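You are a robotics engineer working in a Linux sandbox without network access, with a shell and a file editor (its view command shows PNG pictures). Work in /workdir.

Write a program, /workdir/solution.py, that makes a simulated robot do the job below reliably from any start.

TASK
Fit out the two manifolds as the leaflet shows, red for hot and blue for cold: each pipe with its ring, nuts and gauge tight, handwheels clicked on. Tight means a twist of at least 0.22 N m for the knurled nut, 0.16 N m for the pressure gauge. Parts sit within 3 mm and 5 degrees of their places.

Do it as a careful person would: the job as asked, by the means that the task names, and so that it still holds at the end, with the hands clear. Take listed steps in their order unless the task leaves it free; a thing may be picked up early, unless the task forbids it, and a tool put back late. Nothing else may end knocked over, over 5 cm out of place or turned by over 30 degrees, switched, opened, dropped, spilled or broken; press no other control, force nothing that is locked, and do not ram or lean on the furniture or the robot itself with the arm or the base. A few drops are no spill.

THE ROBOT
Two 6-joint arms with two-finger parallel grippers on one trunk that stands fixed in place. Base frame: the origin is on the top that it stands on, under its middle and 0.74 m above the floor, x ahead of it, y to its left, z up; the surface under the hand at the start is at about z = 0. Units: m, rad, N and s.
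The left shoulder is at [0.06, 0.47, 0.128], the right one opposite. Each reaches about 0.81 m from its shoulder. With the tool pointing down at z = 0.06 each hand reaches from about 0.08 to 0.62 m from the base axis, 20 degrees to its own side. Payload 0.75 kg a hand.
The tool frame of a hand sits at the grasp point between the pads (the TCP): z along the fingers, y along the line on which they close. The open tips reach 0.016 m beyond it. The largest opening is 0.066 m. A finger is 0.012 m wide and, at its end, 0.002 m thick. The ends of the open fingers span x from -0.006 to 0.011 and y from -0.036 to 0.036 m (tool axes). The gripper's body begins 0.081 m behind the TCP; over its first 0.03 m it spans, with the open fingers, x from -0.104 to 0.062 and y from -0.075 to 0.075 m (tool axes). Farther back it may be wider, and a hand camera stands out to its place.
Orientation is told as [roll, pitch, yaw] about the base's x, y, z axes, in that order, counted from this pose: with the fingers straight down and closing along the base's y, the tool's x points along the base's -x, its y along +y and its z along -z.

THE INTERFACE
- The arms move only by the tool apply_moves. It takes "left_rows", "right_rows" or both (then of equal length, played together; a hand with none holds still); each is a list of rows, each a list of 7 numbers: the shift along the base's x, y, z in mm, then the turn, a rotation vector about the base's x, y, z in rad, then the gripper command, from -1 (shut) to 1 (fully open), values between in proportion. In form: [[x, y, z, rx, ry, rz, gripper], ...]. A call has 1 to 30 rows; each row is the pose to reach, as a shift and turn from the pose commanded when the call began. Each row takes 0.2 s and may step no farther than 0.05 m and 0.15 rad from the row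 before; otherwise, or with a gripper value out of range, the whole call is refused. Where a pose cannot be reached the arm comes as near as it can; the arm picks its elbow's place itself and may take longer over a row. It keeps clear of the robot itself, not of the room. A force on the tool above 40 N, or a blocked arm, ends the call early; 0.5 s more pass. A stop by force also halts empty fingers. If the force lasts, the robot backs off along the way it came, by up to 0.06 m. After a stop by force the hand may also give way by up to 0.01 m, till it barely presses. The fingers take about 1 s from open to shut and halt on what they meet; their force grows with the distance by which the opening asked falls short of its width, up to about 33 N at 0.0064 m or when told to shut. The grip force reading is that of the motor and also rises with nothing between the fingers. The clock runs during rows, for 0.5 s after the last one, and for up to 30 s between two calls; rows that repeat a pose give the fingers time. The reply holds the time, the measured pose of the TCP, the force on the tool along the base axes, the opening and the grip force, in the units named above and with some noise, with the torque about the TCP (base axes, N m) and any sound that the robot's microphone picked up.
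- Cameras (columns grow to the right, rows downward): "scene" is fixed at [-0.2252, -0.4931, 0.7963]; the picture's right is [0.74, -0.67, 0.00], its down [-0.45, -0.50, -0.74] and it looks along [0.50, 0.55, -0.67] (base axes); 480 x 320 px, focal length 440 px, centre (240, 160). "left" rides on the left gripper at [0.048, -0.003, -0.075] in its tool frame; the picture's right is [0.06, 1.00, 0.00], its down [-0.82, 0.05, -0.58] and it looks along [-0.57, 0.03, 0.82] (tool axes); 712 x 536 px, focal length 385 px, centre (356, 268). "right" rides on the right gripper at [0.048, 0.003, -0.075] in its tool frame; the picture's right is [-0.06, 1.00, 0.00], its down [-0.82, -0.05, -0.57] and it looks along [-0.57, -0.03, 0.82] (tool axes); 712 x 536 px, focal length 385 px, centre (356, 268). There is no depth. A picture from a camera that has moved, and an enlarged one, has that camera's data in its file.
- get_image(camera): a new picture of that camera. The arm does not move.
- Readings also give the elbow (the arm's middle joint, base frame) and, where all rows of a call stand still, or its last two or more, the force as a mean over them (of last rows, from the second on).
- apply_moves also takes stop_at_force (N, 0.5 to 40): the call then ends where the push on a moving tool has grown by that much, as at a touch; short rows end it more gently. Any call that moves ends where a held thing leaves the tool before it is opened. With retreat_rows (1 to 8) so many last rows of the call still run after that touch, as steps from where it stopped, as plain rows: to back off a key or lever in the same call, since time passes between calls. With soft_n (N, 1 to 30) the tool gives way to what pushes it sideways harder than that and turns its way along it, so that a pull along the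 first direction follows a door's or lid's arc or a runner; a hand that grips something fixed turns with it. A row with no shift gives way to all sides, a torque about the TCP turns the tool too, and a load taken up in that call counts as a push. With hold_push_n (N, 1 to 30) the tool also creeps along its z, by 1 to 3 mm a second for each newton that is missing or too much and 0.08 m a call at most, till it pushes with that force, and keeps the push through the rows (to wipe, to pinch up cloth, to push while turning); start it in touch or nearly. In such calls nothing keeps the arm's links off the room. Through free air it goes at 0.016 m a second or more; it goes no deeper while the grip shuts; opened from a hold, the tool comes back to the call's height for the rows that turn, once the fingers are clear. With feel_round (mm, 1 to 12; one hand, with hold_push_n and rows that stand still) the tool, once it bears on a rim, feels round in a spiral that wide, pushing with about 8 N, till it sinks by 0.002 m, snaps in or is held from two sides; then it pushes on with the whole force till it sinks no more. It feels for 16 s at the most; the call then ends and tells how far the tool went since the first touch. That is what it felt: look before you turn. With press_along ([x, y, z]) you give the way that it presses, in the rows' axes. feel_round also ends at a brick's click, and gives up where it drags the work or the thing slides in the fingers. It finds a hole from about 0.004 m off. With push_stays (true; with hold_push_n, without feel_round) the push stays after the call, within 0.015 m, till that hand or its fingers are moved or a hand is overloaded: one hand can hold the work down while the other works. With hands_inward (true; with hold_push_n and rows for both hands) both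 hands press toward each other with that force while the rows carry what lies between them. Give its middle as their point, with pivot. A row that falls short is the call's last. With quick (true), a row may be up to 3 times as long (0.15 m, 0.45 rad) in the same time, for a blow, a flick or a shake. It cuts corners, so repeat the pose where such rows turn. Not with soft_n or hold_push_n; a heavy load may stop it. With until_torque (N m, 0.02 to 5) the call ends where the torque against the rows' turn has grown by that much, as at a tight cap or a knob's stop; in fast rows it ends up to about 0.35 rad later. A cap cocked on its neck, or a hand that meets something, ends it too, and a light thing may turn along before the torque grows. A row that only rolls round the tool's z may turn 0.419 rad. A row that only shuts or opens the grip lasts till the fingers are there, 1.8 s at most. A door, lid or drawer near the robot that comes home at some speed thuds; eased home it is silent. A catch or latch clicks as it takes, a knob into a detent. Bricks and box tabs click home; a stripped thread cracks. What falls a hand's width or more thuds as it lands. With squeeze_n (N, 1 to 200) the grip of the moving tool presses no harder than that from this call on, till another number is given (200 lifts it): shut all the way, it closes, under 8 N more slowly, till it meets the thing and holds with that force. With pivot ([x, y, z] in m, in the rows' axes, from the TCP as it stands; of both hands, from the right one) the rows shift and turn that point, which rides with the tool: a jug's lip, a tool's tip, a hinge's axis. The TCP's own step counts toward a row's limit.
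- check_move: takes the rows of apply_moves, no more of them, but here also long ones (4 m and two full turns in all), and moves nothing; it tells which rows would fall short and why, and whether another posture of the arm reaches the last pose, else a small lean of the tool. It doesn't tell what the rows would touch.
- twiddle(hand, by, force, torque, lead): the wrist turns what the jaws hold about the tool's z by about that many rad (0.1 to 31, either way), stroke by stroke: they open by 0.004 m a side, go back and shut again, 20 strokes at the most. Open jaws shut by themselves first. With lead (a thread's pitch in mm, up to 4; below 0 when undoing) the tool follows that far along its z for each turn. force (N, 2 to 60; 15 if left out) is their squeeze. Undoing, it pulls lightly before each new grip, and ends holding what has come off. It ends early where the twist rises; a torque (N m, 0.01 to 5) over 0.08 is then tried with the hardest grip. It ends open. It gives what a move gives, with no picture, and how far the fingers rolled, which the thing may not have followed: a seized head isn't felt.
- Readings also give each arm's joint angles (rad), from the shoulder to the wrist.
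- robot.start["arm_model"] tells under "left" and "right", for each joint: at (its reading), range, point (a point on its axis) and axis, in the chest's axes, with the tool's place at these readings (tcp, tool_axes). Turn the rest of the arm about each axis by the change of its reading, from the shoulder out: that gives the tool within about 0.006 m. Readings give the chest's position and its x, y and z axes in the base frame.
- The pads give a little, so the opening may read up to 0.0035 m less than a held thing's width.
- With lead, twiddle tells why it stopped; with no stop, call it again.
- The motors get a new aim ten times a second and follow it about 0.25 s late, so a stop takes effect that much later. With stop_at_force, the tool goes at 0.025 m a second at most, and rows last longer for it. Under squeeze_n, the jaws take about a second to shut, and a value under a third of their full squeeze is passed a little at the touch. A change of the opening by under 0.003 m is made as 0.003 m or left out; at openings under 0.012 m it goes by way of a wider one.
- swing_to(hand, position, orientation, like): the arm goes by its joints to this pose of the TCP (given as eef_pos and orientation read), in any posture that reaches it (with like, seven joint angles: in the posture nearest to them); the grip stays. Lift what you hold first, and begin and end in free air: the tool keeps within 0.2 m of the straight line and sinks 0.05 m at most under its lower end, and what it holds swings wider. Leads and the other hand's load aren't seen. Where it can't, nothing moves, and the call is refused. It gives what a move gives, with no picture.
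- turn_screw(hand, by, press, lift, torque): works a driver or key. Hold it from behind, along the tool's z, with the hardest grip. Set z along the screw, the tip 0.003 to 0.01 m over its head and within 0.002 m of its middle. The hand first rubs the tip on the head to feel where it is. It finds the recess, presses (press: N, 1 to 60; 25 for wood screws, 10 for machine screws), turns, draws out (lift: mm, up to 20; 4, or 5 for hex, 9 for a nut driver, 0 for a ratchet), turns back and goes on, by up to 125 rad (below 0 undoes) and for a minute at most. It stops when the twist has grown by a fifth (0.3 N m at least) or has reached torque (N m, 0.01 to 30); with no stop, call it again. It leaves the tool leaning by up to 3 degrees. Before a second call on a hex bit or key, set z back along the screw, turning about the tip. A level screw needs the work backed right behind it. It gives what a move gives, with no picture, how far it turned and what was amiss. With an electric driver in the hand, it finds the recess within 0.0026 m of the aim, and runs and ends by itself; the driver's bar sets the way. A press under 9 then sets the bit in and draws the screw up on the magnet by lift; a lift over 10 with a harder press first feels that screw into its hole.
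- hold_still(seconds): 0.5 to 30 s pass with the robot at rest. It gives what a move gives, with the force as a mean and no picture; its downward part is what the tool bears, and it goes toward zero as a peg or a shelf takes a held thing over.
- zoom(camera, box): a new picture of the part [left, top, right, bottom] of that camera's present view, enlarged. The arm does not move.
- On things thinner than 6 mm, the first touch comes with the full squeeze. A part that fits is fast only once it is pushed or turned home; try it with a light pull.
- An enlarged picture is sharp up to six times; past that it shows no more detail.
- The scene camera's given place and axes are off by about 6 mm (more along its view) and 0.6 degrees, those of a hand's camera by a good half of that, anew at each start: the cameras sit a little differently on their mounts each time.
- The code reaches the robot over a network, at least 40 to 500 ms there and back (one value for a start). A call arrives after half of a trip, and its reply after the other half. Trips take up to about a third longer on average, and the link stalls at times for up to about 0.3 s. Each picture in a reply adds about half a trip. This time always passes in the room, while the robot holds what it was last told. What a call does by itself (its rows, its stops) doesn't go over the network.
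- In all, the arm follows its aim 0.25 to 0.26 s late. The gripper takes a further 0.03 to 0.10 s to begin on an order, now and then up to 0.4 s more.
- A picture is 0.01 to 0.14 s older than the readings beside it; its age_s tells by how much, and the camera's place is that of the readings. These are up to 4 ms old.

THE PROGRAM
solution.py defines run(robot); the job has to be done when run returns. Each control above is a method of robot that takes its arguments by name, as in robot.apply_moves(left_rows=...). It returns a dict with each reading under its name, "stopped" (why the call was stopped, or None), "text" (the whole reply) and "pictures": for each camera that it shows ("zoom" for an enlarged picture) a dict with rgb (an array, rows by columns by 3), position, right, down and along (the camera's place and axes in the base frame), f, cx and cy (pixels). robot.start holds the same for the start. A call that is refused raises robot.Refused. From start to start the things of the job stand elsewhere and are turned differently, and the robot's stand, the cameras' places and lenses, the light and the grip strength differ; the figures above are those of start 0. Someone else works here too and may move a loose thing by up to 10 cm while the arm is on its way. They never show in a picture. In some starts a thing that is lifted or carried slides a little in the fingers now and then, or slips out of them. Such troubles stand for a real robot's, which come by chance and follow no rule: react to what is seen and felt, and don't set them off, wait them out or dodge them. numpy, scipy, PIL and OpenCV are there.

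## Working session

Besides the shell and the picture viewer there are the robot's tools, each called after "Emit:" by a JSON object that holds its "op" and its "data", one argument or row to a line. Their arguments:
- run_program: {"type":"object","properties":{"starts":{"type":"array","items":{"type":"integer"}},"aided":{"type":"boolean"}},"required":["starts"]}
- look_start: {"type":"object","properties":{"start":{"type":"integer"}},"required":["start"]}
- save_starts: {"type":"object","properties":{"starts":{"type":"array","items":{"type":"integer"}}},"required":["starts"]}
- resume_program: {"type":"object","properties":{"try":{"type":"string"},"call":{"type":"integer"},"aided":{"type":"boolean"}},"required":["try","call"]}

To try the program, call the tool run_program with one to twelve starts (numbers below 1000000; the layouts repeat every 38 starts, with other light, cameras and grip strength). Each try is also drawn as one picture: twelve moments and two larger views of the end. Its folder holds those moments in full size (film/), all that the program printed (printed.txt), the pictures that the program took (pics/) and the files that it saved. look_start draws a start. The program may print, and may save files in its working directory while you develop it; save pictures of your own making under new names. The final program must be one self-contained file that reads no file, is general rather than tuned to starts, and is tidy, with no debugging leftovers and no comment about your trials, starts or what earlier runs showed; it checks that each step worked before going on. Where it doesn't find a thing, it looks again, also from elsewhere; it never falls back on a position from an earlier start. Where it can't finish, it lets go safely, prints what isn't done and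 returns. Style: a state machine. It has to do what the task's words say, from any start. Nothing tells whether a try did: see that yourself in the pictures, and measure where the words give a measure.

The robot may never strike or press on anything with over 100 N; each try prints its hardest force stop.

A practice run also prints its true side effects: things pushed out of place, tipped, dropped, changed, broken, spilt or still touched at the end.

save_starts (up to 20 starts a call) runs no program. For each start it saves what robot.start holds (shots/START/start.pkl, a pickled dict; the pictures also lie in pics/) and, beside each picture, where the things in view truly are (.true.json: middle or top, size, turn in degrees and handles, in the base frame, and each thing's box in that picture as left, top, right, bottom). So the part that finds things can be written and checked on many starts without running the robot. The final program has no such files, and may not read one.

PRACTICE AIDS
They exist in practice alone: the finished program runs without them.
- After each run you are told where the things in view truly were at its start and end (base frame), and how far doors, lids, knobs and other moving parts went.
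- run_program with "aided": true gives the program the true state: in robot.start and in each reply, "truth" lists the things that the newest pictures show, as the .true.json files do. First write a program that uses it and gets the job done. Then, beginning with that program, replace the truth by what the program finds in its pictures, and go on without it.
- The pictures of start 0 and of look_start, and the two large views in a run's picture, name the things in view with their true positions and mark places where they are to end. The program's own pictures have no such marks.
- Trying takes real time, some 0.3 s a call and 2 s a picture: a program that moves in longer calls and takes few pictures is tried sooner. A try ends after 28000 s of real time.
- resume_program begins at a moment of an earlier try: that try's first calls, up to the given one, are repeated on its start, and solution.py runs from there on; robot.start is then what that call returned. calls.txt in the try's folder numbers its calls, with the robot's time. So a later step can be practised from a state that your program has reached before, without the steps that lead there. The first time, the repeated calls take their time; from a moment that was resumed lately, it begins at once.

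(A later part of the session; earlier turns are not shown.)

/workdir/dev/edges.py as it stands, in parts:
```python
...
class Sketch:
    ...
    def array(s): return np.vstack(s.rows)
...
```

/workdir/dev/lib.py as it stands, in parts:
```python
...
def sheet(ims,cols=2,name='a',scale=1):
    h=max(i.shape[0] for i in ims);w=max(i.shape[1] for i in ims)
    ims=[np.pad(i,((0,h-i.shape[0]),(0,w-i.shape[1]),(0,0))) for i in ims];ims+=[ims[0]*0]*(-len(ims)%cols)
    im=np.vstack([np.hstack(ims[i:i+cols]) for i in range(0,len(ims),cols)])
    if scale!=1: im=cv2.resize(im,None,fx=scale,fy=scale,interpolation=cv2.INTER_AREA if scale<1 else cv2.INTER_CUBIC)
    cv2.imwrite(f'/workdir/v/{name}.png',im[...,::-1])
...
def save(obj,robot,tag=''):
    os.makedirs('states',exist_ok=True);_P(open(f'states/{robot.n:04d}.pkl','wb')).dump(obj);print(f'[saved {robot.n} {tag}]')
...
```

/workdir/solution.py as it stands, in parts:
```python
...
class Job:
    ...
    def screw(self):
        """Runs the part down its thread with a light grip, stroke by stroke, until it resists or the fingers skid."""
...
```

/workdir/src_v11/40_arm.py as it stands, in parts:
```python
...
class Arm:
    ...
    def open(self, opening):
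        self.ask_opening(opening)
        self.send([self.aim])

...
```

Emit:
{"op": "run_program", "data": {
  "starts": [78,79,80,81,82,83,84,85,86,87],
  "aided": false
}}

```text
start 78: the program ran to its end; ended at 1149 s after 582 calls; force stops 0; side effects: none; picture: runs/040_start78/film.png
truly, at the start (base frame, m): pipe stub middle [0.265, 0.415, 0.044], turned -90.0 degrees; copper ring middle [0.247, 0.501, 0.005], turned -136.0 degrees; pipe stub middle [0.385, 0.415, 0.044], turned -90.0 degrees; copper ring middle [0.477, 0.29, 0.005], turned 71.0 degrees; pipe stub middle [0.445, 0.415, 0.044], turned -90.0 degrees; copper ring middle [0.191, 0.244, 0.005], turned 40.0 degrees; pipe stub middle [0.325, 0.415, 0.044], turned -90.0 degrees; copper ring middle [0.507, 0.374, 0.005], turned 42.0 degrees; knurled nut middle [0.409, -0.103, 0.013], turned -6.0 degrees; knurled nut middle [0.293, -0.212, 0.013], turned 169.0 degrees; knurled nut middle [0.157, 0.139, 0.013], turned 88.0 degrees; knurled nut middle [0.346, -0.058, 0.013], turned -94.0 degrees; valve handwheel middle [0.113, -0.008, 0.01], turned -122.0 degrees; valve handwheel middle [0.437, 0.158, 0.01], turned -161.0 degrees; pressure gauge middle [0.494, -0.135, 0.019], turned -63.0 degrees; subpanel cover middle [0.403, -0.36, 0.016], turned -180.0 degrees
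truly, at the end (base frame, m): pipe stub middle [0.362, 0.155, 0.1], turned -120.0 degrees; pipe stub middle [0.361, 0.22, 0.1], turned -135.0 degrees; pipe stub middle [0.269, 0.155, 0.1], turned -137.0 degrees; pipe stub middle [0.269, 0.22, 0.1], turned -137.0 degrees; knurled nut middle [0.269, 0.155, 0.082], turned 47.0 degrees; knurled nut middle [0.269, 0.22, 0.082], turned -119.0 degrees; knurled nut middle [0.361, 0.155, 0.082], turned -98.0 degrees; knurled nut middle [0.361, 0.22, 0.082], turned -133.0 degrees; valve handwheel middle [0.361, 0.29, 0.09], turned -78.0 degrees; valve handwheel middle [0.269, 0.29, 0.09], turned -116.0 degrees; pressure gauge middle [0.269, 0.075, 0.087], turned -42.0 degrees; subpanel cover middle [0.403, -0.36, 0.016], turned -180.0 degrees; cable entry middle [0.225, -0.24, 0.017], turned -90.0 degrees; breaker schedule card middle [0.622, -0.305, 0.059], turned -90.0 degrees; leaflet middle [0.654, -0.63, 0.133], turned -90.0 degrees

start 79: the program ran to its end; ended at 1256 s after 676 calls; force stops 0; side effects: none; picture: runs/040_start79/film.png
truly, at the start (base frame, m): pipe stub middle [0.265, 0.315, 0.044], turned -90.0 degrees; copper ring middle [0.493, 0.488, 0.005], turned -6.0 degrees; pipe stub middle [0.385, 0.315, 0.044], turned -90.0 degrees; copper ring middle [0.44, 0.143, 0.005], turned -88.0 degrees; pipe stub middle [0.445, 0.315, 0.044], turned -90.0 degrees; pipe stub middle [0.325, 0.315, 0.044], turned -90.0 degrees; copper ring middle [0.486, 0.03, 0.005], turned -68.0 degrees; knurled nut middle [0.257, -0.12, 0.013], turned 165.0 degrees; knurled nut middle [0.119, -0.149, 0.013], turned -10.0 degrees; knurled nut middle [0.235, -0.276, 0.013], turned -104.0 degrees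; knurled nut middle [0.479, -0.04, 0.013], turned 43.0 degrees; valve handwheel middle [0.124, 0.094, 0.01], turned 47.0 degrees; valve handwheel middle [0.161, -0.272, 0.01], turned 142.0 degrees; pressure gauge middle [0.332, -0.161, 0.019], turned -64.0 degrees; cable entry middle [0.225, -0.41, 0.017], turned -90.0 degrees; subpanel cover middle [0.403, -0.46, 0.016], turned -180.0 degrees
truly, at the end (base frame, m): pipe stub middle [0.361, 0.055, 0.1], turned -146.0 degrees; pipe stub middle [0.361, 0.121, 0.1], turned -90.0 degrees; pipe stub middle [0.269, 0.055, 0.1], turned -135.0 degrees; pipe stub middle [0.269, 0.12, 0.1], turned -119.0 degrees; knurled nut middle [0.361, 0.12, 0.082], turned 115.0 degrees; knurled nut middle [0.361, 0.055, 0.082], turned 73.0 degrees; knurled nut middle [0.269, 0.055, 0.082], turned -143.0 degrees; knurled nut middle [0.269, 0.12, 0.082], turned -9.0 degrees; valve handwheel middle [0.361, 0.19, 0.09], turned 63.0 degrees; valve handwheel middle [0.269, 0.19, 0.09], turned -175.0 degrees; pressure gauge middle [0.269, -0.025, 0.087], turned -1.0 degrees; subpanel cover middle [0.403, -0.46, 0.016], turned -180.0 degrees; cable entry middle [0.225, -0.34, 0.017], turned -90.0 degrees; breaker schedule card middle [0.622, -0.405, 0.059], turned -90.0 degrees
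Backing off from "insert": the part did not go in
Backing off from "aim": stopped in row 5 (left hand): the held thing left the tool; the commanded pose is now the measured one

start 80: the program ran to its end; ended at 1078 s after 651 calls; force stops 0; side effects: none; picture: runs/040_start80/film.png
truly, at the start (base frame, m): pipe stub middle [0.265, 0.365, 0.044], turned -90.0 degrees; copper ring middle [0.562, 0.378, 0.005], turned -57.0 degrees; pipe stub middle [0.385, 0.365, 0.044], turned -90.0 degrees; copper ring middle [0.468, 0.264, 0.005], turned 153.0 degrees; pipe stub middle [0.445, 0.365, 0.044], turned -90.0 degrees; copper ring middle [0.229, 0.458, 0.005], turned 93.0 degrees; pipe stub middle [0.325, 0.365, 0.044], turned -90.0 degrees; knurled nut middle [0.456, 0.09, 0.013], turned -138.0 degrees; knurled nut middle [0.199, -0.164, 0.013], turned -19.0 degrees; knurled nut middle [0.455, -0.014, 0.013], turned 141.0 degrees; knurled nut middle [0.26, -0.062, 0.013], turned 145.0 degrees; valve handwheel middle [0.484, 0.161, 0.01], turned 138.0 degrees; valve handwheel middle [0.327, -0.109, 0.01], turned -12.0 degrees; pressure gauge middle [0.168, -0.092, 0.019], turned -123.0 degrees; neutral bar middle [0.225, -0.465, 0.012], turned 0.0 degrees; cable entry middle [0.225, -0.36, 0.017], turned -90.0 degrees
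truly, at the end (base frame, m): pipe stub middle [0.361, 0.105, 0.1], turned -103.0 degrees; pipe stub middle [0.362, 0.17, 0.1], turned -138.0 degrees; pipe stub middle [0.269, 0.105, 0.1], turned -137.0 degrees; pipe stub middle [0.269, 0.17, 0.1], turned -134.0 degrees; knurled nut middle [0.361, 0.105, 0.082], turned -145.0 degrees; knurled nut middle [0.269, 0.105, 0.082], turned 17.0 degrees; knurled nut middle [0.269, 0.17, 0.082], turned 42.0 degrees; knurled nut middle [0.361, 0.17, 0.082], turned -83.0 degrees; valve handwheel middle [0.361, 0.24, 0.09], turned 168.0 degrees; valve handwheel middle [0.269, 0.24, 0.09], turned 3.0 degrees; pressure gauge middle [0.269, 0.025, 0.087], turned -96.0 degrees; subpanel cover middle [0.403, -0.41, 0.016], turned -180.0 degrees; neutral bar middle [0.225, -0.465, 0.012], turned 0.0 degrees; cable entry middle [0.225, -0.36, 0.017], turned -90.0 degrees; cable entry middle [0.225, -0.29, 0.017], turned -90.0 degrees; breaker schedule card middle [0.622, -0.355, 0.059], turned -90.0 degrees

start 81: the program ran to its end; ended at 958 s after 594 calls; force stops 0; side effects: none; picture: runs/040_start81/film.png
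truly, at the start (base frame, m): pipe stub middle [0.265, 0.465, 0.044], turned -90.0 degrees; copper ring middle [0.612, 0.457, 0.005], turned 78.0 degrees; pipe stub middle [0.385, 0.465, 0.044], turned -90.0 degrees; copper ring middle [0.477, 0.343, 0.005], turned -64.0 degrees; pipe stub middle [0.445, 0.465, 0.044], turned -90.0 degrees; copper ring middle [0.309, 0.591, 0.005], turned 80.0 degrees; pipe stub middle [0.325, 0.465, 0.044], turned -90.0 degrees; copper ring middle [0.348, 0.637, 0.005], turned -135.0 degrees; knurled nut middle [0.288, 0.033, 0.013], turned -104.0 degrees; knurled nut middle [0.095, -0.035, 0.013], turned -66.0 degrees; knurled nut middle [0.577, -0.082, 0.013], turned 0.0 degrees; knurled nut middle [0.142, 0.17, 0.013], turned 178.0 degrees; valve handwheel middle [0.065, 0.102, 0.01], turned -104.0 degrees; valve handwheel middle [0.287, -0.08, 0.01], turned -30.0 degrees; pressure gauge middle [0.433, -0.127, 0.019], turned 7.0 degrees; subpanel cover middle [0.403, -0.31, 0.016], turned -180.0 degrees
truly, at the end (base frame, m): pipe stub middle [0.361, 0.205, 0.1], turned -136.0 degrees; pipe stub middle [0.361, 0.271, 0.1], turned -150.0 degrees; pipe stub middle [0.269, 0.27, 0.1], turned -151.0 degrees; pipe stub middle [0.269, 0.205, 0.1], turned -121.0 degrees; knurled nut middle [0.361, 0.27, 0.082], turned -157.0 degrees; knurled nut middle [0.269, 0.205, 0.082], turned -150.0 degrees; knurled nut middle [0.269, 0.27, 0.082], turned 132.0 degrees; knurled nut middle [0.361, 0.205, 0.082], turned -55.0 degrees; valve handwheel middle [0.361, 0.34, 0.09], turned -102.0 degrees; valve handwheel middle [0.269, 0.34, 0.09], turned -15.0 degrees; pressure gauge middle [0.269, 0.125, 0.087], turned 52.0 degrees; subpanel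 cover middle [0.403, -0.31, 0.016], turned -180.0 degrees; cable entry middle [0.225, -0.26, 0.017], turned -90.0 degrees; cable entry middle [0.225, -0.19, 0.017], turned -90.0 degrees; leaflet middle [0.654, -0.58, 0.133], turned -90.0 degrees; breaker schedule card middle [0.622, -0.255, 0.059], turned -90.0 degrees

start 82: the program ran to its end; ended at 1139 s after 699 calls; force stops 0; side effects: none; picture: runs/040_start82/film.png
truly, at the start (base frame, m): pipe stub middle [0.265, 0.365, 0.044], turned -90.0 degrees; copper ring middle [0.263, 0.429, 0.005], turned 30.0 degrees; pipe stub middle [0.385, 0.365, 0.044], turned -90.0 degrees; copper ring middle [0.216, 0.491, 0.005], turned 123.0 degrees; pipe stub middle [0.445, 0.365, 0.044], turned -90.0 degrees; copper ring middle [0.471, 0.473, 0.005], turned -94.0 degrees; pipe stub middle [0.325, 0.365, 0.044], turned -90.0 degrees; copper ring middle [0.491, 0.248, 0.005], turned 10.0 degrees; knurled nut middle [0.154, -0.236, 0.013], turned -163.0 degrees; knurled nut middle [0.308, -0.127, 0.013], turned -141.0 degrees; knurled nut middle [0.2, -0.009, 0.013], turned 23.0 degrees; knurled nut middle [0.47, -0.224, 0.013], turned 109.0 degrees; valve handwheel middle [0.166, -0.152, 0.01], turned 111.0 degrees; valve handwheel middle [0.475, -0.027, 0.01], turned 159.0 degrees; pressure gauge middle [0.465, 0.07, 0.019], turned -92.0 degrees; cable entry middle [0.225, -0.36, 0.017], turned -90.0 degrees
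truly, at the end (base frame, m): pipe stub middle [0.361, 0.17, 0.1], turned -150.0 degrees; pipe stub middle [0.361, 0.105, 0.1], turned -119.0 degrees; pipe stub middle [0.269, 0.17, 0.1], turned -136.0 degrees; pipe stub middle [0.269, 0.105, 0.1], turned -135.0 degrees; knurled nut middle [0.269, 0.105, 0.082], turned -109.0 degrees; knurled nut middle [0.361, 0.17, 0.082], turned 143.0 degrees; knurled nut middle [0.361, 0.105, 0.082], turned 73.0 degrees; knurled nut middle [0.269, 0.17, 0.082], turned -138.0 degrees; valve handwheel middle [0.361, 0.24, 0.09], turned 142.0 degrees; valve handwheel middle [0.269, 0.24, 0.09], turned 145.0 degrees; pressure gauge middle [0.269, 0.025, 0.087], turned -37.0 degrees; subpanel cover middle [0.403, -0.41, 0.016], turned -180.0 degrees; cable entry middle [0.225, -0.36, 0.017], turned -90.0 degrees; cable entry middle [0.225, -0.29, 0.017], turned -90.0 degrees; breaker schedule card middle [0.622, -0.355, 0.059], turned -90.0 degrees; leaflet middle [0.654, -0.68, 0.133], turned -90.0 degrees
Backing off from "screw": stopped in row 1 (left hand): the held thing left the tool; the commanded pose is now the measured one

start 83: the program ran to its end; ended at 1226 s after 622 calls; force stops 0; side effects: none; picture: runs/040_start83/film.png
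truly, at the start (base frame, m): pipe stub middle [0.265, 0.415, 0.044], turned -90.0 degrees; copper ring middle [0.338, 0.549, 0.005], turned 46.0 degrees; pipe stub middle [0.385, 0.415, 0.044], turned -90.0 degrees; copper ring middle [0.444, 0.619, 0.005], turned 18.0 degrees; pipe stub middle [0.445, 0.415, 0.044], turned -90.0 degrees; copper ring middle [0.435, 0.372, 0.005], turned -93.0 degrees; pipe stub middle [0.325, 0.415, 0.044], turned -90.0 degrees; copper ring middle [0.479, 0.097, 0.005], turned -115.0 degrees; knurled nut middle [0.185, -0.038, 0.013], turned 69.0 degrees; knurled nut middle [0.243, -0.172, 0.013], turned 142.0 degrees; knurled nut middle [0.144, 0.175, 0.013], turned 94.0 degrees; knurled nut middle [0.521, -0.175, 0.013], turned 175.0 degrees; valve handwheel middle [0.358, -0.19, 0.01], turned -4.0 degrees; valve handwheel middle [0.363, -0.07, 0.01], turned 88.0 degrees; pressure gauge middle [0.377, 0.017, 0.019], turned -57.0 degrees; cable entry middle [0.225, -0.31, 0.017], turned -90.0 degrees
truly, at the end (base frame, m): pipe stub middle [0.362, 0.22, 0.1], turned -133.0 degrees; pipe stub middle [0.361, 0.155, 0.1], turned -120.0 degrees; pipe stub middle [0.269, 0.155, 0.1], turned -139.0 degrees; pipe stub middle [0.269, 0.22, 0.1], turned -135.0 degrees; knurled nut middle [0.361, 0.22, 0.082], turned 45.0 degrees; knurled nut middle [0.269, 0.155, 0.082], turned -122.0 degrees; knurled nut middle [0.361, 0.155, 0.082], turned 179.0 degrees; knurled nut middle [0.269, 0.22, 0.082], turned 64.0 degrees; valve handwheel middle [0.361, 0.29, 0.09], turned 7.0 degrees; valve handwheel middle [0.269, 0.29, 0.09], turned 88.0 degrees; pressure gauge middle [0.269, 0.075, 0.087], turned -122.0 degrees; subpanel cover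 middle [0.403, -0.36, 0.016], turned -180.0 degrees; cable entry middle [0.225, -0.31, 0.017], turned -90.0 degrees; cable entry middle [0.225, -0.24, 0.017], turned -90.0 degrees; breaker schedule card middle [0.622, -0.305, 0.059], turned -90.0 degrees; leaflet middle [0.654, -0.63, 0.133], turned -90.0 degrees
Backing off from "tighten": it is not tight

start 84: the program ran to its end; ended at 1107 s after 652 calls; force stops 0; side effects: none; picture: runs/040_start84/film.png
truly, at the start (base frame, m): pipe stub middle [0.265, 0.365, 0.044], turned -90.0 degrees; copper ring middle [0.329, 0.421, 0.005], turned -2.0 degrees; pipe stub middle [0.385, 0.365, 0.044], turned -90.0 degrees; copper ring middle [0.519, 0.307, 0.005], turned 155.0 degrees; pipe stub middle [0.445, 0.365, 0.044], turned -90.0 degrees; copper ring middle [0.461, 0.261, 0.005], turned -2.0 degrees; pipe stub middle [0.325, 0.365, 0.044], turned -90.0 degrees; copper ring middle [0.448, 0.176, 0.005], turned -130.0 degrees; knurled nut middle [0.159, 0.021, 0.013], turned 17.0 degrees; knurled nut middle [0.204, -0.161, 0.013], turned -145.0 degrees; knurled nut middle [0.502, -0.25, 0.013], turned -155.0 degrees; knurled nut middle [0.175, -0.08, 0.013], turned 18.0 degrees; valve handwheel middle [0.506, 0.025, 0.01], turned 7.0 degrees; valve handwheel middle [0.363, -0.22, 0.01], turned 157.0 degrees; pressure gauge middle [0.443, -0.154, 0.019], turned 178.0 degrees; subpanel cover middle [0.403, -0.41, 0.016], turned -180.0 degrees
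truly, at the end (base frame, m): pipe stub middle [0.361, 0.17, 0.1], turned -135.0 degrees; pipe stub middle [0.361, 0.104, 0.1], turned -122.0 degrees; pipe stub middle [0.269, 0.105, 0.1], turned -134.0 degrees; pipe stub middle [0.269, 0.17, 0.1], turned -134.0 degrees; knurled nut middle [0.361, 0.105, 0.082], turned 99.0 degrees; knurled nut middle [0.269, 0.105, 0.082], turned -49.0 degrees; knurled nut middle [0.269, 0.17, 0.082], turned -117.0 degrees; knurled nut middle [0.361, 0.17, 0.082], turned -21.0 degrees; valve handwheel middle [0.361, 0.24, 0.09], turned -23.0 degrees; valve handwheel middle [0.269, 0.24, 0.09], turned -142.0 degrees; pressure gauge middle [0.269, 0.025, 0.087], turned -53.0 degrees; subpanel cover middle [0.403, -0.41, 0.016], turned -180.0 degrees; cable entry middle [0.225, -0.36, 0.017], turned -90.0 degrees; cable entry middle [0.225, -0.29, 0.017], turned -90.0 degrees; breaker schedule card middle [0.622, -0.355, 0.059], turned -90.0 degrees
Backing off from "tighten": it is not tight

start 85: the program ran to its end; ended at 1156 s after 670 calls; force stops 0; side effects: none; picture: runs/040_start85/film.png
truly, at the start (base frame, m): pipe stub middle [0.265, 0.365, 0.044], turned -90.0 degrees; copper ring middle [0.448, 0.433, 0.005], turned -172.0 degrees; pipe stub middle [0.385, 0.365, 0.044], turned -90.0 degrees; copper ring middle [0.471, 0.147, 0.005], turned -111.0 degrees; pipe stub middle [0.445, 0.365, 0.044], turned -90.0 degrees; pipe stub middle [0.325, 0.365, 0.044], turned -90.0 degrees; copper ring middle [0.369, 0.528, 0.005], turned -120.0 degrees; knurled nut middle [0.287, -0.075, 0.013], turned 25.0 degrees; knurled nut middle [0.57, -0.186, 0.013], turned -43.0 degrees; knurled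 nut middle [0.156, 0.147, 0.013], turned 105.0 degrees; knurled nut middle [0.148, -0.111, 0.013], turned 16.0 degrees; valve handwheel middle [0.392, -0.082, 0.01], turned 68.0 degrees; valve handwheel middle [0.154, 0.083, 0.01], turned 156.0 degrees; pressure gauge middle [0.377, -0.223, 0.019], turned -8.0 degrees; cable entry middle [0.225, -0.29, 0.017], turned -90.0 degrees; leaflet middle [0.626, 0.112, 0.133], turned -86.0 degrees
truly, at the end (base frame, m): pipe stub middle [0.361, 0.17, 0.1], turned -120.0 degrees; pipe stub middle [0.361, 0.105, 0.1], turned -120.0 degrees; pipe stub middle [0.269, 0.17, 0.1], turned -137.0 degrees; pipe stub middle [0.269, 0.105, 0.1], turned -135.0 degrees; knurled nut middle [0.269, 0.105, 0.082], turned 136.0 degrees; knurled nut middle [0.269, 0.17, 0.082], turned -81.0 degrees; knurled nut middle [0.361, 0.105, 0.082], turned -163.0 degrees; knurled nut middle [0.361, 0.17, 0.082], turned -80.0 degrees; valve handwheel middle [0.361, 0.24, 0.09], turned 82.0 degrees; valve handwheel middle [0.269, 0.24, 0.09], turned 171.0 degrees; pressure gauge middle [0.269, 0.025, 0.087], turned 122.0 degrees; subpanel cover middle [0.403, -0.41, 0.016], turned -180.0 degrees; neutral bar middle [0.225, -0.465, 0.012], turned 0.0 degrees; cable entry middle [0.225, -0.36, 0.017], turned -90.0 degrees; cable entry middle [0.225, -0.29, 0.017], turned -90.0 degrees; breaker schedule card middle [0.622, -0.355, 0.059], turned -90.0 degrees
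Backing off from "tighten": it is not tight

start 86: the program ran to its end; ended at 1099 s after 620 calls; force stops 0; side effects: none; picture: runs/040_start86/film.png
truly, at the start (base frame, m): pipe stub middle [0.265, 0.365, 0.044], turned -90.0 degrees; pipe stub middle [0.385, 0.365, 0.044], turned -90.0 degrees; copper ring middle [0.469, 0.405, 0.005], turned -107.0 degrees; pipe stub middle [0.445, 0.365, 0.044], turned -90.0 degrees; pipe stub middle [0.325, 0.365, 0.044], turned -90.0 degrees; copper ring middle [0.394, 0.486, 0.005], turned 179.0 degrees; knurled nut middle [0.453, 0.168, 0.013], turned 27.0 degrees; knurled nut middle [0.232, -0.219, 0.013], turned 39.0 degrees; knurled nut middle [0.12, 0.051, 0.013], turned 123.0 degrees; knurled nut middle [0.396, -0.23, 0.013], turned -144.0 degrees; valve handwheel middle [0.315, -0.122, 0.01], turned -147.0 degrees; valve handwheel middle [0.49, 0.088, 0.01], turned -44.0 degrees; pressure gauge middle [0.395, -0.058, 0.019], turned 13.0 degrees; cable entry middle [0.225, -0.36, 0.017], turned -90.0 degrees; subpanel cover middle [0.403, -0.41, 0.016], turned -180.0 degrees; cable entry middle [0.225, -0.29, 0.017], turned -90.0 degrees
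truly, at the end (base frame, m): pipe stub middle [0.361, 0.105, 0.1], turned -120.0 degrees; pipe stub middle [0.361, 0.17, 0.1], turned -135.0 degrees; pipe stub middle [0.269, 0.105, 0.1], turned -139.0 degrees; pipe stub middle [0.269, 0.17, 0.1], turned -134.0 degrees; knurled nut middle [0.361, 0.105, 0.082], turned 20.0 degrees; knurled nut middle [0.269, 0.105, 0.082], turned 114.0 degrees; knurled nut middle [0.361, 0.17, 0.082], turned 10.0 degrees; knurled nut middle [0.269, 0.17, 0.082], turned -17.0 degrees; valve handwheel middle [0.361, 0.24, 0.09], turned -132.0 degrees; valve handwheel middle [0.269, 0.24, 0.09], turned -89.0 degrees; pressure gauge middle [0.269, 0.025, 0.087], turned 144.0 degrees; subpanel cover middle [0.403, -0.41, 0.016], turned -180.0 degrees; cable entry middle [0.225, -0.36, 0.017], turned -90.0 degrees; cable entry middle [0.225, -0.29, 0.017], turned -90.0 degrees; breaker schedule card middle [0.622, -0.355, 0.059], turned -90.0 degrees; leaflet middle [0.643, 0.194, 0.133], turned -90.0 degrees

start 87: the program ran to its end; ended at 1207 s after 600 calls; force stops 0; side effects: none; picture: runs/040_start87/film.png
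truly, at the start (base frame, m): pipe stub middle [0.265, 0.415, 0.044], turned -90.0 degrees; copper ring middle [0.136, 0.366, 0.005], turned 9.0 degrees; pipe stub middle [0.385, 0.415, 0.044], turned -90.0 degrees; copper ring middle [0.441, 0.513, 0.005], turned -140.0 degrees; pipe stub middle [0.445, 0.415, 0.044], turned -90.0 degrees; copper ring middle [0.149, 0.307, 0.005], turned 40.0 degrees; pipe stub middle [0.325, 0.415, 0.044], turned -90.0 degrees; copper ring middle [0.509, 0.469, 0.005], turned -28.0 degrees; knurled nut middle [0.479, 0.233, 0.013], turned -101.0 degrees; knurled nut middle [0.228, -0.089, 0.013], turned 24.0 degrees; knurled nut middle [0.402, -0.071, 0.013], turned 86.0 degrees; knurled nut middle [0.39, -0.194, 0.013], turned -142.0 degrees; valve handwheel middle [0.131, 0.137, 0.01], turned -162.0 degrees; valve handwheel middle [0.468, 0.138, 0.01], turned 156.0 degrees; pressure gauge middle [0.469, 0.003, 0.019], turned 87.0 degrees; subpanel cover middle [0.403, -0.36, 0.016], turned -180.0 degrees
truly, at the end (base frame, m): pipe stub middle [0.361, 0.22, 0.1], turned -135.0 degrees; pipe stub middle [0.361, 0.155, 0.1], turned -120.0 degrees; pipe stub middle [0.269, 0.22, 0.1], turned -132.0 degrees; pipe stub middle [0.269, 0.156, 0.1], turned -135.0 degrees; knurled nut middle [0.361, 0.22, 0.082], turned -109.0 degrees; knurled nut middle [0.361, 0.155, 0.082], turned 77.0 degrees; knurled nut middle [0.269, 0.155, 0.082], turned 138.0 degrees; knurled nut middle [0.269, 0.22, 0.082], turned -14.0 degrees; valve handwheel middle [0.361, 0.29, 0.09], turned -147.0 degrees; valve handwheel middle [0.269, 0.29, 0.09], turned -178.0 degrees; pressure gauge middle [0.269, 0.075, 0.087], turned -179.0 degrees; subpanel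 cover middle [0.403, -0.36, 0.016], turned -180.0 degrees; cable entry middle [0.225, -0.24, 0.017], turned -90.0 degrees; breaker schedule card middle [0.622, -0.305, 0.059], turned -90.0 degrees; leaflet middle [0.654, -0.63, 0.133], turned -90.0 degrees; leaflet middle [0.644, 0.246, 0.133], turned -91.0 degrees
```

```bash
cd /workdir; cat dev/ends.py; python dev/ends.py 040
grep -n "left the tool\|thud" runs/040_start79/calls.txt | cut -c1-260; grep -n "left the tool\|thud" runs/040_start82/calls.txt | cut -c1-260; head -5 runs/040_start79/calls.txt | cut -c1-400; ls runs/040_start79
```

```text
"""contact sheet of the last scene frames of a run: python dev/ends.py 032"""
import sys,glob,re
from PIL import Image,ImageDraw
dirs=sorted(glob.glob(f'/workdir/runs/{sys.argv[1]}_start*'),key=lambda d:int(d.split('start')[1]))
W,H=400,300
sheet=Image.new('RGB',(W*4,H*((len(dirs)+3)//4)))
for i,d in enumerate(dirs):
    im=Image.open(sorted(glob.glob(d+'/film/*'))[-1]).convert('RGB')
    im=im.crop((150,100,430,310)).resize((W,H),Image.LANCZOS)
    ImageDraw.Draw(im).text((4,4),d.split('_')[-1],fill=(255,255,0))
    sheet.paste(im,(i%4*W,i//4*H))
sheet.save('/workdir/v/a.png')
1 1.7 s swing_to
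2 2.6 s swing_to
3 4.3 s apply_moves
4 7.0 s apply_moves
5 7.2 s get_image
calls.txt
film
film.png
pics
printed.txt
solution.py
```

View /workdir/v/a.png

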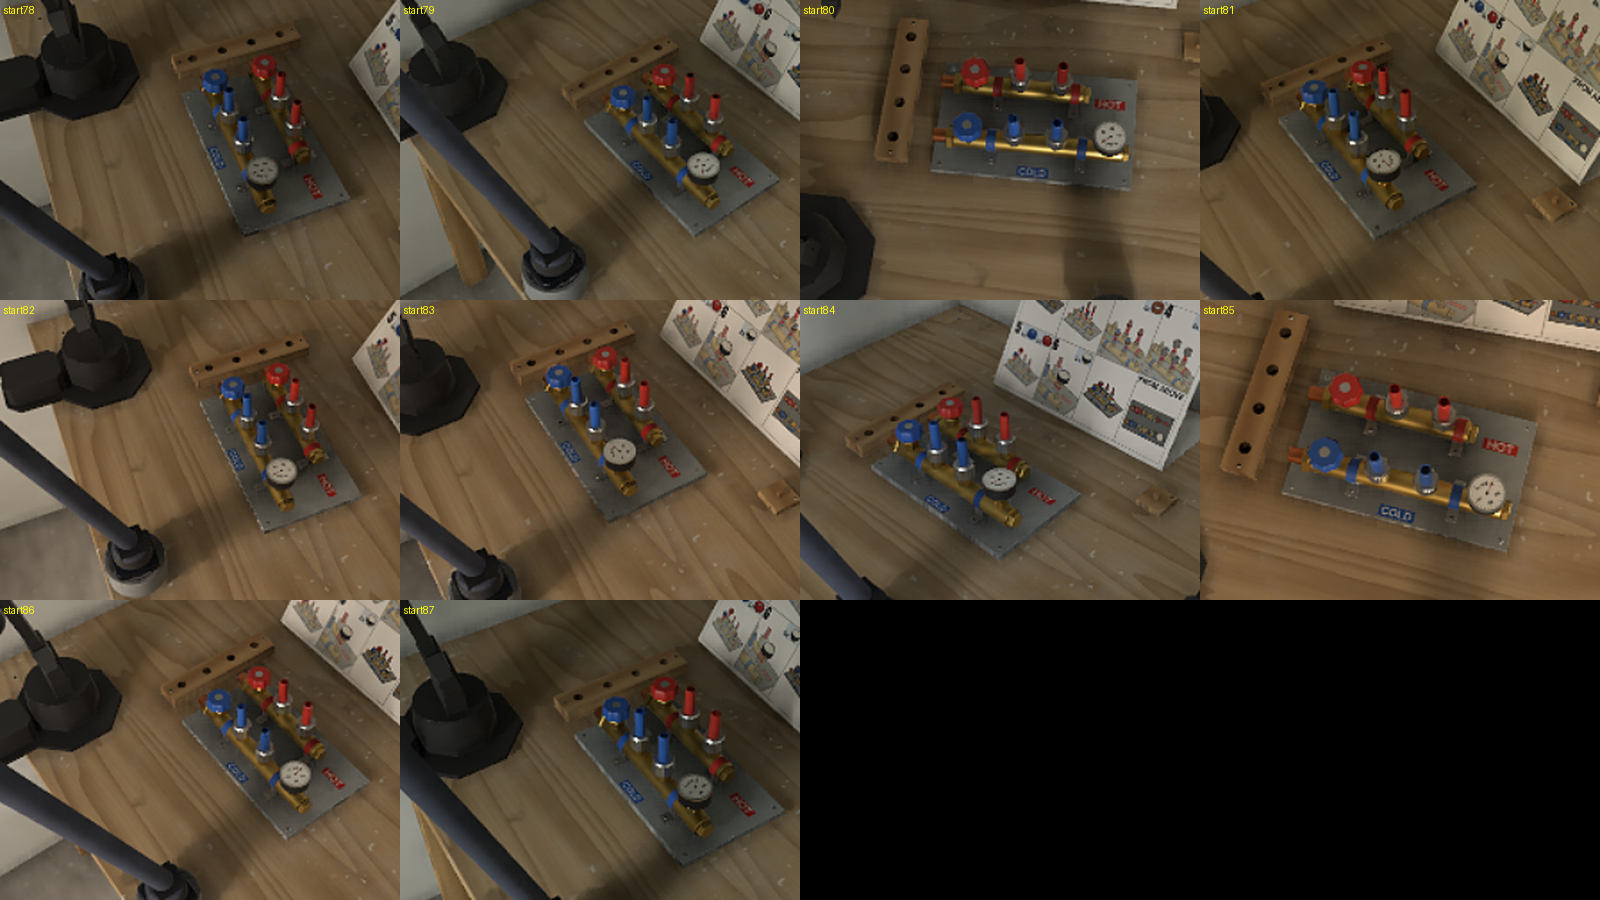

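```bash
cd /workdir; for r in 79 82; do echo == $r; cat runs/040_start$r/printed.txt; grep -v "s apply_moves$\|s get_image$\|s swing_to$" runs/040_start$r/calls.txt | cut -c1-200 | head -40; ls runs/040_start$r/pics | wc -l; done; cat dev/pics.py; cat dev/drive.py
```

```text
== 79
Backing off from "insert": the part did not go in
Backing off from "aim": stopped in row 5 (left hand): the held thing left the tool; the commanded pose is now the measured one
152
== 82
Backing off from "screw": stopped in row 1 (left hand): the held thing left the tool; the commanded pose is now the measured one
118
from lib import *
run=sys.argv[1];want=[int(x) for x in sys.argv[2:] if x.isdigit()];opt=dict(x.split('=') for x in sys.argv[2:] if '=' in x)
ims=[];ns=[]
for n,name,kw,rep in readlog(run):
    if name in ('zoom','get_image') and (not want or n in want) and not isinstance(rep,str):
        im=(255*(list(rep['pictures'].values())[0]['rgb']/255)**.7).astype(np.uint8)[:int(opt.get('h',999))];im=im.copy();cv2.putText(im,str(n),(5,25),0,.8,(255,255,0),2);ims.append(im);ns.append(n)
print(ns);sheet(ims,int(opt.get('c',2)),scale=float(opt.get('s',1)))
"""Dev driver: runs the Job with a log, a trace file (with truth, if aided) and saved states."""
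import lib
from lib import *
import traceback,gzip,resource
NAME={'pipe':'pipe stub','ring':'copper ring','nut':'knurled nut','handwheel':'valve handwheel','gauge':'pressure gauge'}
SHARED={id(o):f's{i}' for i,o in enumerate(list(SEATS)+[RING,NUT,GAUGE,*PIPES.values(),*WHEELS.values()])}
UNSHARED={f's{i}':o for i,o in enumerate(list(SEATS)+[RING,NUT,GAUGE,*PIPES.values(),*WHEELS.values()])}
def f1(v,k=1000): return '['+' '.join('%.1f'%(x*k) for x in np.ravel(v))+']'
class Tr:
    f=None;job=None;robot=None;Y=None
    @classmethod
    def say(c,*a):
        if c.f: print(*a,file=c.f,flush=True)
    @classmethod
    def W(c):
        """true base frame -> my frame"""
        return c.job.calibration.plate@pose(at=(-.315,.225-c.Y,0))
    @classmethod
    def truth(c,kind,at):
        tr=getattr(c.robot,'truth',None) or []
        if c.Y is None or not tr: return ''
        ts=[(carry(c.W(),t['centre'])-at,t) for t in tr if t['name']==NAME[kind.name.split()[-1]]]
        if not ts: return 'T:none'
        d,t=min(ts,key=lambda x:norm(x[0]));return f"T-me {f1(d)} tilt {t['tilt']}"
class P(pickle.Pickler):
    def persistent_id(s,o):
        if isinstance(o,(Logged,Replay)): return 'robot'
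        if id(o) in SHARED: return SHARED[id(o)]
        if o is Tr.job.table.cells: return 'cells'
        if o is Tr.job.scout.shown: return 'shown'
def savejob(job,state):
    os.makedirs('states',exist_ok=True);views=job.scout.views
    if state not in ('search',): job.scout.views=[]
    smp=[a.camera.sample for a in job.arms]
    for a in job.arms: a.camera.sample=None
    with gzip.open(f'states/{job.robot.n:04d}_{state}.pkl','wb',1) as f: P(f).dump((job,Tr.Y))
    job.scout.views=views
    for a,s in zip(job.arms,smp): a.camera.sample=s
UPGRADE={"job.arms":{"clicked":False},"job.table.loose":{"inspected":False}}
def loadjob(run,n,robot):
    path=sorted(glob.glob(f"/workdir/runs/{run}/states/{n:04d}_{os.environ.get(chr(83),chr(42))}.pkl"),key=os.path.getmtime)[-1]
    class U(pickle.Unpickler):
        def persistent_load(s,i):
            if i=='robot': return robot
            if i=='cells': return grid(*(Table.CORNER[k]+Table.CELL*np.arange(Table.SIZE[k]) for k in (0,1)),[0])
            return UNSHARED.get(i)
    job,Tr.Y=U(gzip.open(path)).load()
    start=pickle.load(open(f'/workdir/runs/{run}/first.pkl','rb'))
    for a in job.arms:
        v=View(start['pictures'][a.side]);a.camera.mask_fingers(v,.066);a.camera.sample=v
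    for k,v in UPGRADE.items():
        for o in eval(k): [o.__dict__.setdefault(a,b) for a,b in v.items()]
    job.scout.shown=Scout(job.table,job.arms).shown;Tr.job=job;job.first=start
    return job,path.split('/')[-1][5:-4]
STATES='wake find_plate survey search choose inspect approach grasp carry set_down aim insert release screw tighten press check done let_go skip finish'.split()
def wrapstate(name):
    fn=getattr(Job,name)
    def w(s):
        r=s.robot;t0=time.process_time()
        if Tr.Y is None:
            ys=[t['centre'][1] for t in getattr(r,'truth',None) or [] if t['name']=='pipe stub' and abs(t['centre'][2]-.044)<.002]
            if ys: Tr.Y=min((.315,.365,.415,.465),key=lambda y:abs(y-np.median(ys)))
        if Tr.f and name in ('choose','search','carry','screw','press') and isinstance(r,Logged): savejob(s,name)
        Tr.say(f"{r.n} t{r.last['time']:.0f} {name.upper()} {s.arm.side[0]} {s.seats[0].name if s.seats and name=='choose' else ''}")
        try: nxt=fn(s)
        except Halt as e: Tr.say(f'   !! HALT {r.n} {e}');Tr.events.append(f'{r.n}:{name}:{str(e)[-28:] if len(str(e))<40 else str(e)[28:70]}');raise
        except r.Refused as e: Tr.say(f'   !! REFUSED {r.n} {e}');Tr.events.append(f'{r.n}:{name}:REFUSED {str(e)[:80]}');raise
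        Tr.cpu[name]=Tr.cpu.get(name,0)+time.process_time()-t0
        a=s.arm
        if name=='search':
            for p in s.table.loose: 
                if not hasattr(p,'told'): p.told=1;Tr.say(f'   found {p.kind.name} {f1(p.at)} lean {lean(p.axis):.1f} s {p.score:.2f}')
        if name=='choose' and nxt==s.approach: Tr.say(f'   {a.side} {f1(s.part.at)} tilt {tilt(s.goal):.2f} q {f1(a.backward(s.goal),1)} crowd {Terrain(s.table,but=s.part).crowding(a,s.goal,finger_points(s.part.kind.opening)):.1f}')
        if name=='inspect': Tr.say(f'   inspected {s.part.kind.name} {f1(s.part.at)} lean {lean(s.part.axis)*57.3:.0f} az {np.arctan2(*s.part.axis[1::-1])*57.3:.0f} s {s.part.score:.2f} {Tr.truth(s.part.kind,s.part.at)}')
        if name=='grasp' and s.hold is None: Tr.say(f'   MISSED w {a.opening}')
        elif name=='grasp': Tr.say(f'   miss {f1(gap(s.goal,a.tool())[:3])} w {a.opening} hold {f1(s.hold[:3,3])}')
        if name=='aim' and nxt==s.insert: Tr.say(f'   entry {f1(s.entry-s.on_seat(s.seat.meets))} slack {f1(a.slack[:3])} tilt {tilt(s.goal):.2f} q5 {a.q[5]:.1f}')
        if name=='insert': Tr.say(f'   foot {f1(carry(a.tool(),s.held_point(0))-s.on_seat(s.seat.lands))} F {a.push}')
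        if nxt and (nxt.__name__ in ('search','skip') and name not in('survey','search') or nxt.__name__ in('set_down','carry','inspect') and name!='grasp'): Tr.events.append(f'{r.n}:{name}>{nxt.__name__}')
        return nxt
    w.__name__=name;setattr(Job,name,w)
Tr.events=[];Tr.cpu={}
for _n in STATES: wrapstate(_n)
_ex=Table.examine
def examine(s,view,part,*a,**k):
    p=_ex(s,view,part,*a,**k)
    if sys._getframe(1).f_code.co_name!='<genexpr>': Tr.say(f'   examine {Tr.robot.n} {part.kind.name} s {p.score:.2f} moved {f1(p.at-part.at)} {Tr.truth(p.kind,p.at)}')
    return p
Table.examine=examine
_rh=Job.refit_hold
def refit_hold(s,view):
    b=s.hold;Tr.fits=[];ok=_rh(s,view);g=gap(b,s.hold)
    Tr.say(f"   hold {Tr.robot.n} share {max(f.share for f in Tr.fits):.2f} shift {f1(s.hold[:3,3]-b[:3,3])} turn {norm(g[3:5])*57.3:.1f} {Tr.truth(s.part.kind,(s.arm.tool()@s.hold)[:3,3])}");return ok
Job.refit_hold=refit_hold
_fit=View.fit;Tr.fits=[]
def fit(s,*a,**k):
    f=_fit(s,*a,**k);Tr.fits=Tr.fits[-20:]+[f];return f
View.fit=fit
_si=Calibration.sight
def sight(s,view,*a):
    ok=_si(s,view,*a);f=Tr.fits[-1]
    if Tr.f and not ok and f.found>40: Tr.say(f'   nosight {Tr.robot.n} {f.found} {f.share:.2f}')
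    return ok
Calibration.sight=sight
_roll=Arm.roll
def roll(s,angle,*a,**k):
    r=_roll(s,angle,*a,**k)
    if k: Tr.say(f'   stroke to {s.q[5]:.2f} w {s.opening} off {f1(s.tool()[:3,3]-Tr.job.on_seat(0))}')
    elif s.grip<-.9: Tr.f and print(f' {s.twist:.2f}',end='',file=Tr.f)
    return r
Arm.roll=roll
def drive(robot,resume=None,until=None):
    robot=Logged(robot,resume[1] if resume else 0);Tr.robot=robot;Tr.f=open('trace.txt','w')
    try:
        if resume: job,state=loadjob(*resume[:2],robot);state=resume[2] if len(resume)>2 else state;first=job.__dict__.pop('first')
        else: job=Tr.job=Job(robot);state='wake';first=robot.start
        pickle.dump({'pictures':{k:first['pictures'][k] for k in('left','right')}},open('first.pkl','wb'))
        if until: job.seats=job.seats[:until] if isinstance(until,int) else [s for s in job.seats if until(s)]
        job.run(getattr(job,state))
    except Exception as e: print("CRASH",repr(e)[:200]);Tr.say(traceback.format_exc())
    print('t',robot.last['time'],'calls',robot.n,'left',len(job.seats),'undone',len(job.undone),'|'.join(Tr.events)[:500])
    Tr.say('cpu',{k:round(v) for k,v in Tr.cpu.items()},'MB',resource.getrusage(0).ru_maxrss//1024)
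```

```bash
cd /workdir; ls runs/040_start79/pics | grep png | tr '\n' ' '; echo; awk '$4=="swing_to"{printf "%s@%s ", $1,$2}' runs/040_start79/calls.txt; echo; awk '$4=="get_image"{printf "%s ", $1}' runs/040_start79/calls.txt; echo; echo; ls runs/040_start82/pics | grep png | tr '\n' ' '; echo;  awk '$4=="swing_to"{printf "%s@%s ", $1,$2}' runs/040_start82/calls.txt; echo; awk '$4=="get_image"{printf "%s ", $1}' runs/040_start82/calls.txt
```

```text
000_left.png 000_right.png 000_scene.png 006_left.png 009_left.png 011_left.png 014_left.png 017_left.png 019_left.png 022_left.png 026_right.png 029_right.png 031_right.png 034_right.png 036_right.png 040_left.png 043_left.png 045_left.png 048_left.png 050_left.png 054_right.png 057_right.png 061_left.png 067_left.png 084_left.png 087_left.png 089_left.png 092_left.png 095_left.png 100_left.png 103_left.png 127_left.png 137_left.png 139_left.png 145_left.png 158_left.png 160_left.png 166_left.png 177_left.png 179_left.png 185_left.png 203_left.png 205_left.png 211_left.png 225_left.png 227_left.png 234_left.png 247_left.png 250_left.png 255_left.png 267_left.png 269_left.png 276_left.png 345_right.png 350_right.png 359_left.png 364_left.png 428_right.png 434_right.png 443_left.png 453_left.png 455_left.png 457_left.png 463_left.png 521_left.png 526_left.png 585_left.png 590_left.png 615_right.png 623_right.png 631_left.png 636_left.png 654_right.png 659_right.png 669_left.png 674_left.png 
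1@1.7 2@2.6 381@725.8 406@775.8 533@995.3 675@1250.8 
5 7 9 11 13 15 17 20 22 24 26 28 31 33 35 37 39 42 44 47 52 67 69 71 73 75 80 82 104 113 115 120 132 134 139 149 151 156 173 175 180 193 195 201 213 216 221 232 234 240 305 310 318 323 384 390 398 408 410 412 417 473 478 535 540 564 572 580 585 602 607 616 621 

000_left.png 000_right.png 000_scene.png 006_left.png 008_left.png 011_left.png 013_left.png 016_left.png 019_left.png 021_left.png 025_right.png 028_right.png 030_right.png 033_right.png 037_left.png 040_left.png 043_left.png 055_left.png 080_left.png 082_left.png 092_left.png 107_left.png 109_left.png 116_left.png 133_left.png 136_left.png 141_left.png 158_left.png 161_left.png 166_left.png 184_left.png 188_left.png 193_left.png 206_left.png 209_left.png 214_left.png 228_left.png 231_left.png 236_left.png 253_left.png 256_left.png 261_left.png 334_left.png 339_left.png 406_left.png 434_right.png 439_right.png 449_left.png 458_left.png 525_right.png 535_right.png 544_left.png 549_left.png 617_left.png 624_left.png 644_left.png 650_left.png 669_left.png 678_left.png 
1@1.7 2@2.5 291@465.0 359@579.0 385@613.9 472@769.1 698@1134.5 
5 7 9 11 13 15 17 20 22 24 26 29 31 33 43 64 66 74 87 89 95 110 112 117 132 134 139 155 158 163 175 177 182 195 197 202 218 220 225 293 298 361 388 393 402 410 475 484 493 498 563 570 589 595 614 622 
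```

```bash
cd /workdir; cat > dev/rawpics.py <<'P'
"""sheet of a single-file run's pictures: python dev/rawpics.py RUN name.. [c=3] [s=0.7]"""
import sys,glob,numpy as np
from PIL import Image,ImageDraw
run=sys.argv[1];opt=dict(x.split('=') for x in sys.argv[2:] if '=' in x);c=int(opt.get('c',3));s=float(opt.get('s',.7))
fs=[glob.glob(f'/workdir/runs/{run}/pics/{int(n):03d}_*.png')[0] for n in sys.argv[2:] if n.isdigit()]
W,H=int(712*s),int(536*s);sheet=Image.new('RGB',(W*c,H*((len(fs)+c-1)//c)))
for i,f in enumerate(fs):
    im=Image.fromarray((255*(np.array(Image.open(f).convert('RGB'))/255)**.7).astype(np.uint8)).resize((W,H),Image.LANCZOS)
    ImageDraw.Draw(im).text((4,4),f.split('/')[-1],fill=(255,255,0));sheet.paste(im,(i%c*W,i//c*H))
sheet.save('/workdir/v/a.png')
P
python dev/rawpics.py 040_start79 61 67 84 87 89 92 95 100 103 c=3 s=0.7; sed -n 44,82p runs/040_start79/calls.txt | tr '\n' ';'
```

```text
44 112.1 s get_image;45 129.1 s apply_moves;46 132.2 s apply_moves;47 132.4 s get_image;48 134.5 s apply_moves;49 135.4 s apply_moves;50 136.7 s apply_moves;51 141.9 s apply_moves;52 142.0 s get_image;53 143.3 s apply_moves;54 144.4 s apply_moves;55 145.5 s apply_moves;56 146.6 s apply_moves;57 147.7 s apply_moves;58 148.9 s apply_moves;59 150.0 s apply_moves;60 151.3 s apply_moves;61 152.6 s apply_moves;62 153.9 s apply_moves;63 155.2 s apply_moves;64 156.3 s apply_moves;65 157.4 s apply_moves;66 159.9 s apply_moves;67 160.1 s get_image;68 164.2 s apply_moves;69 164.4 s get_image;70 168.2 s apply_moves;71 168.3 s get_image;72 173.1 s apply_moves;73 173.2 s get_image;74 194.5 s apply_moves;75 194.7 s get_image;76 197.5 s apply_moves;77 198.4 s apply_moves;78 199.7 s apply_moves;79 204.1 s apply_moves;80 204.3 s get_image;81 208.3 s apply_moves;82 208.5 s get_image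;
```

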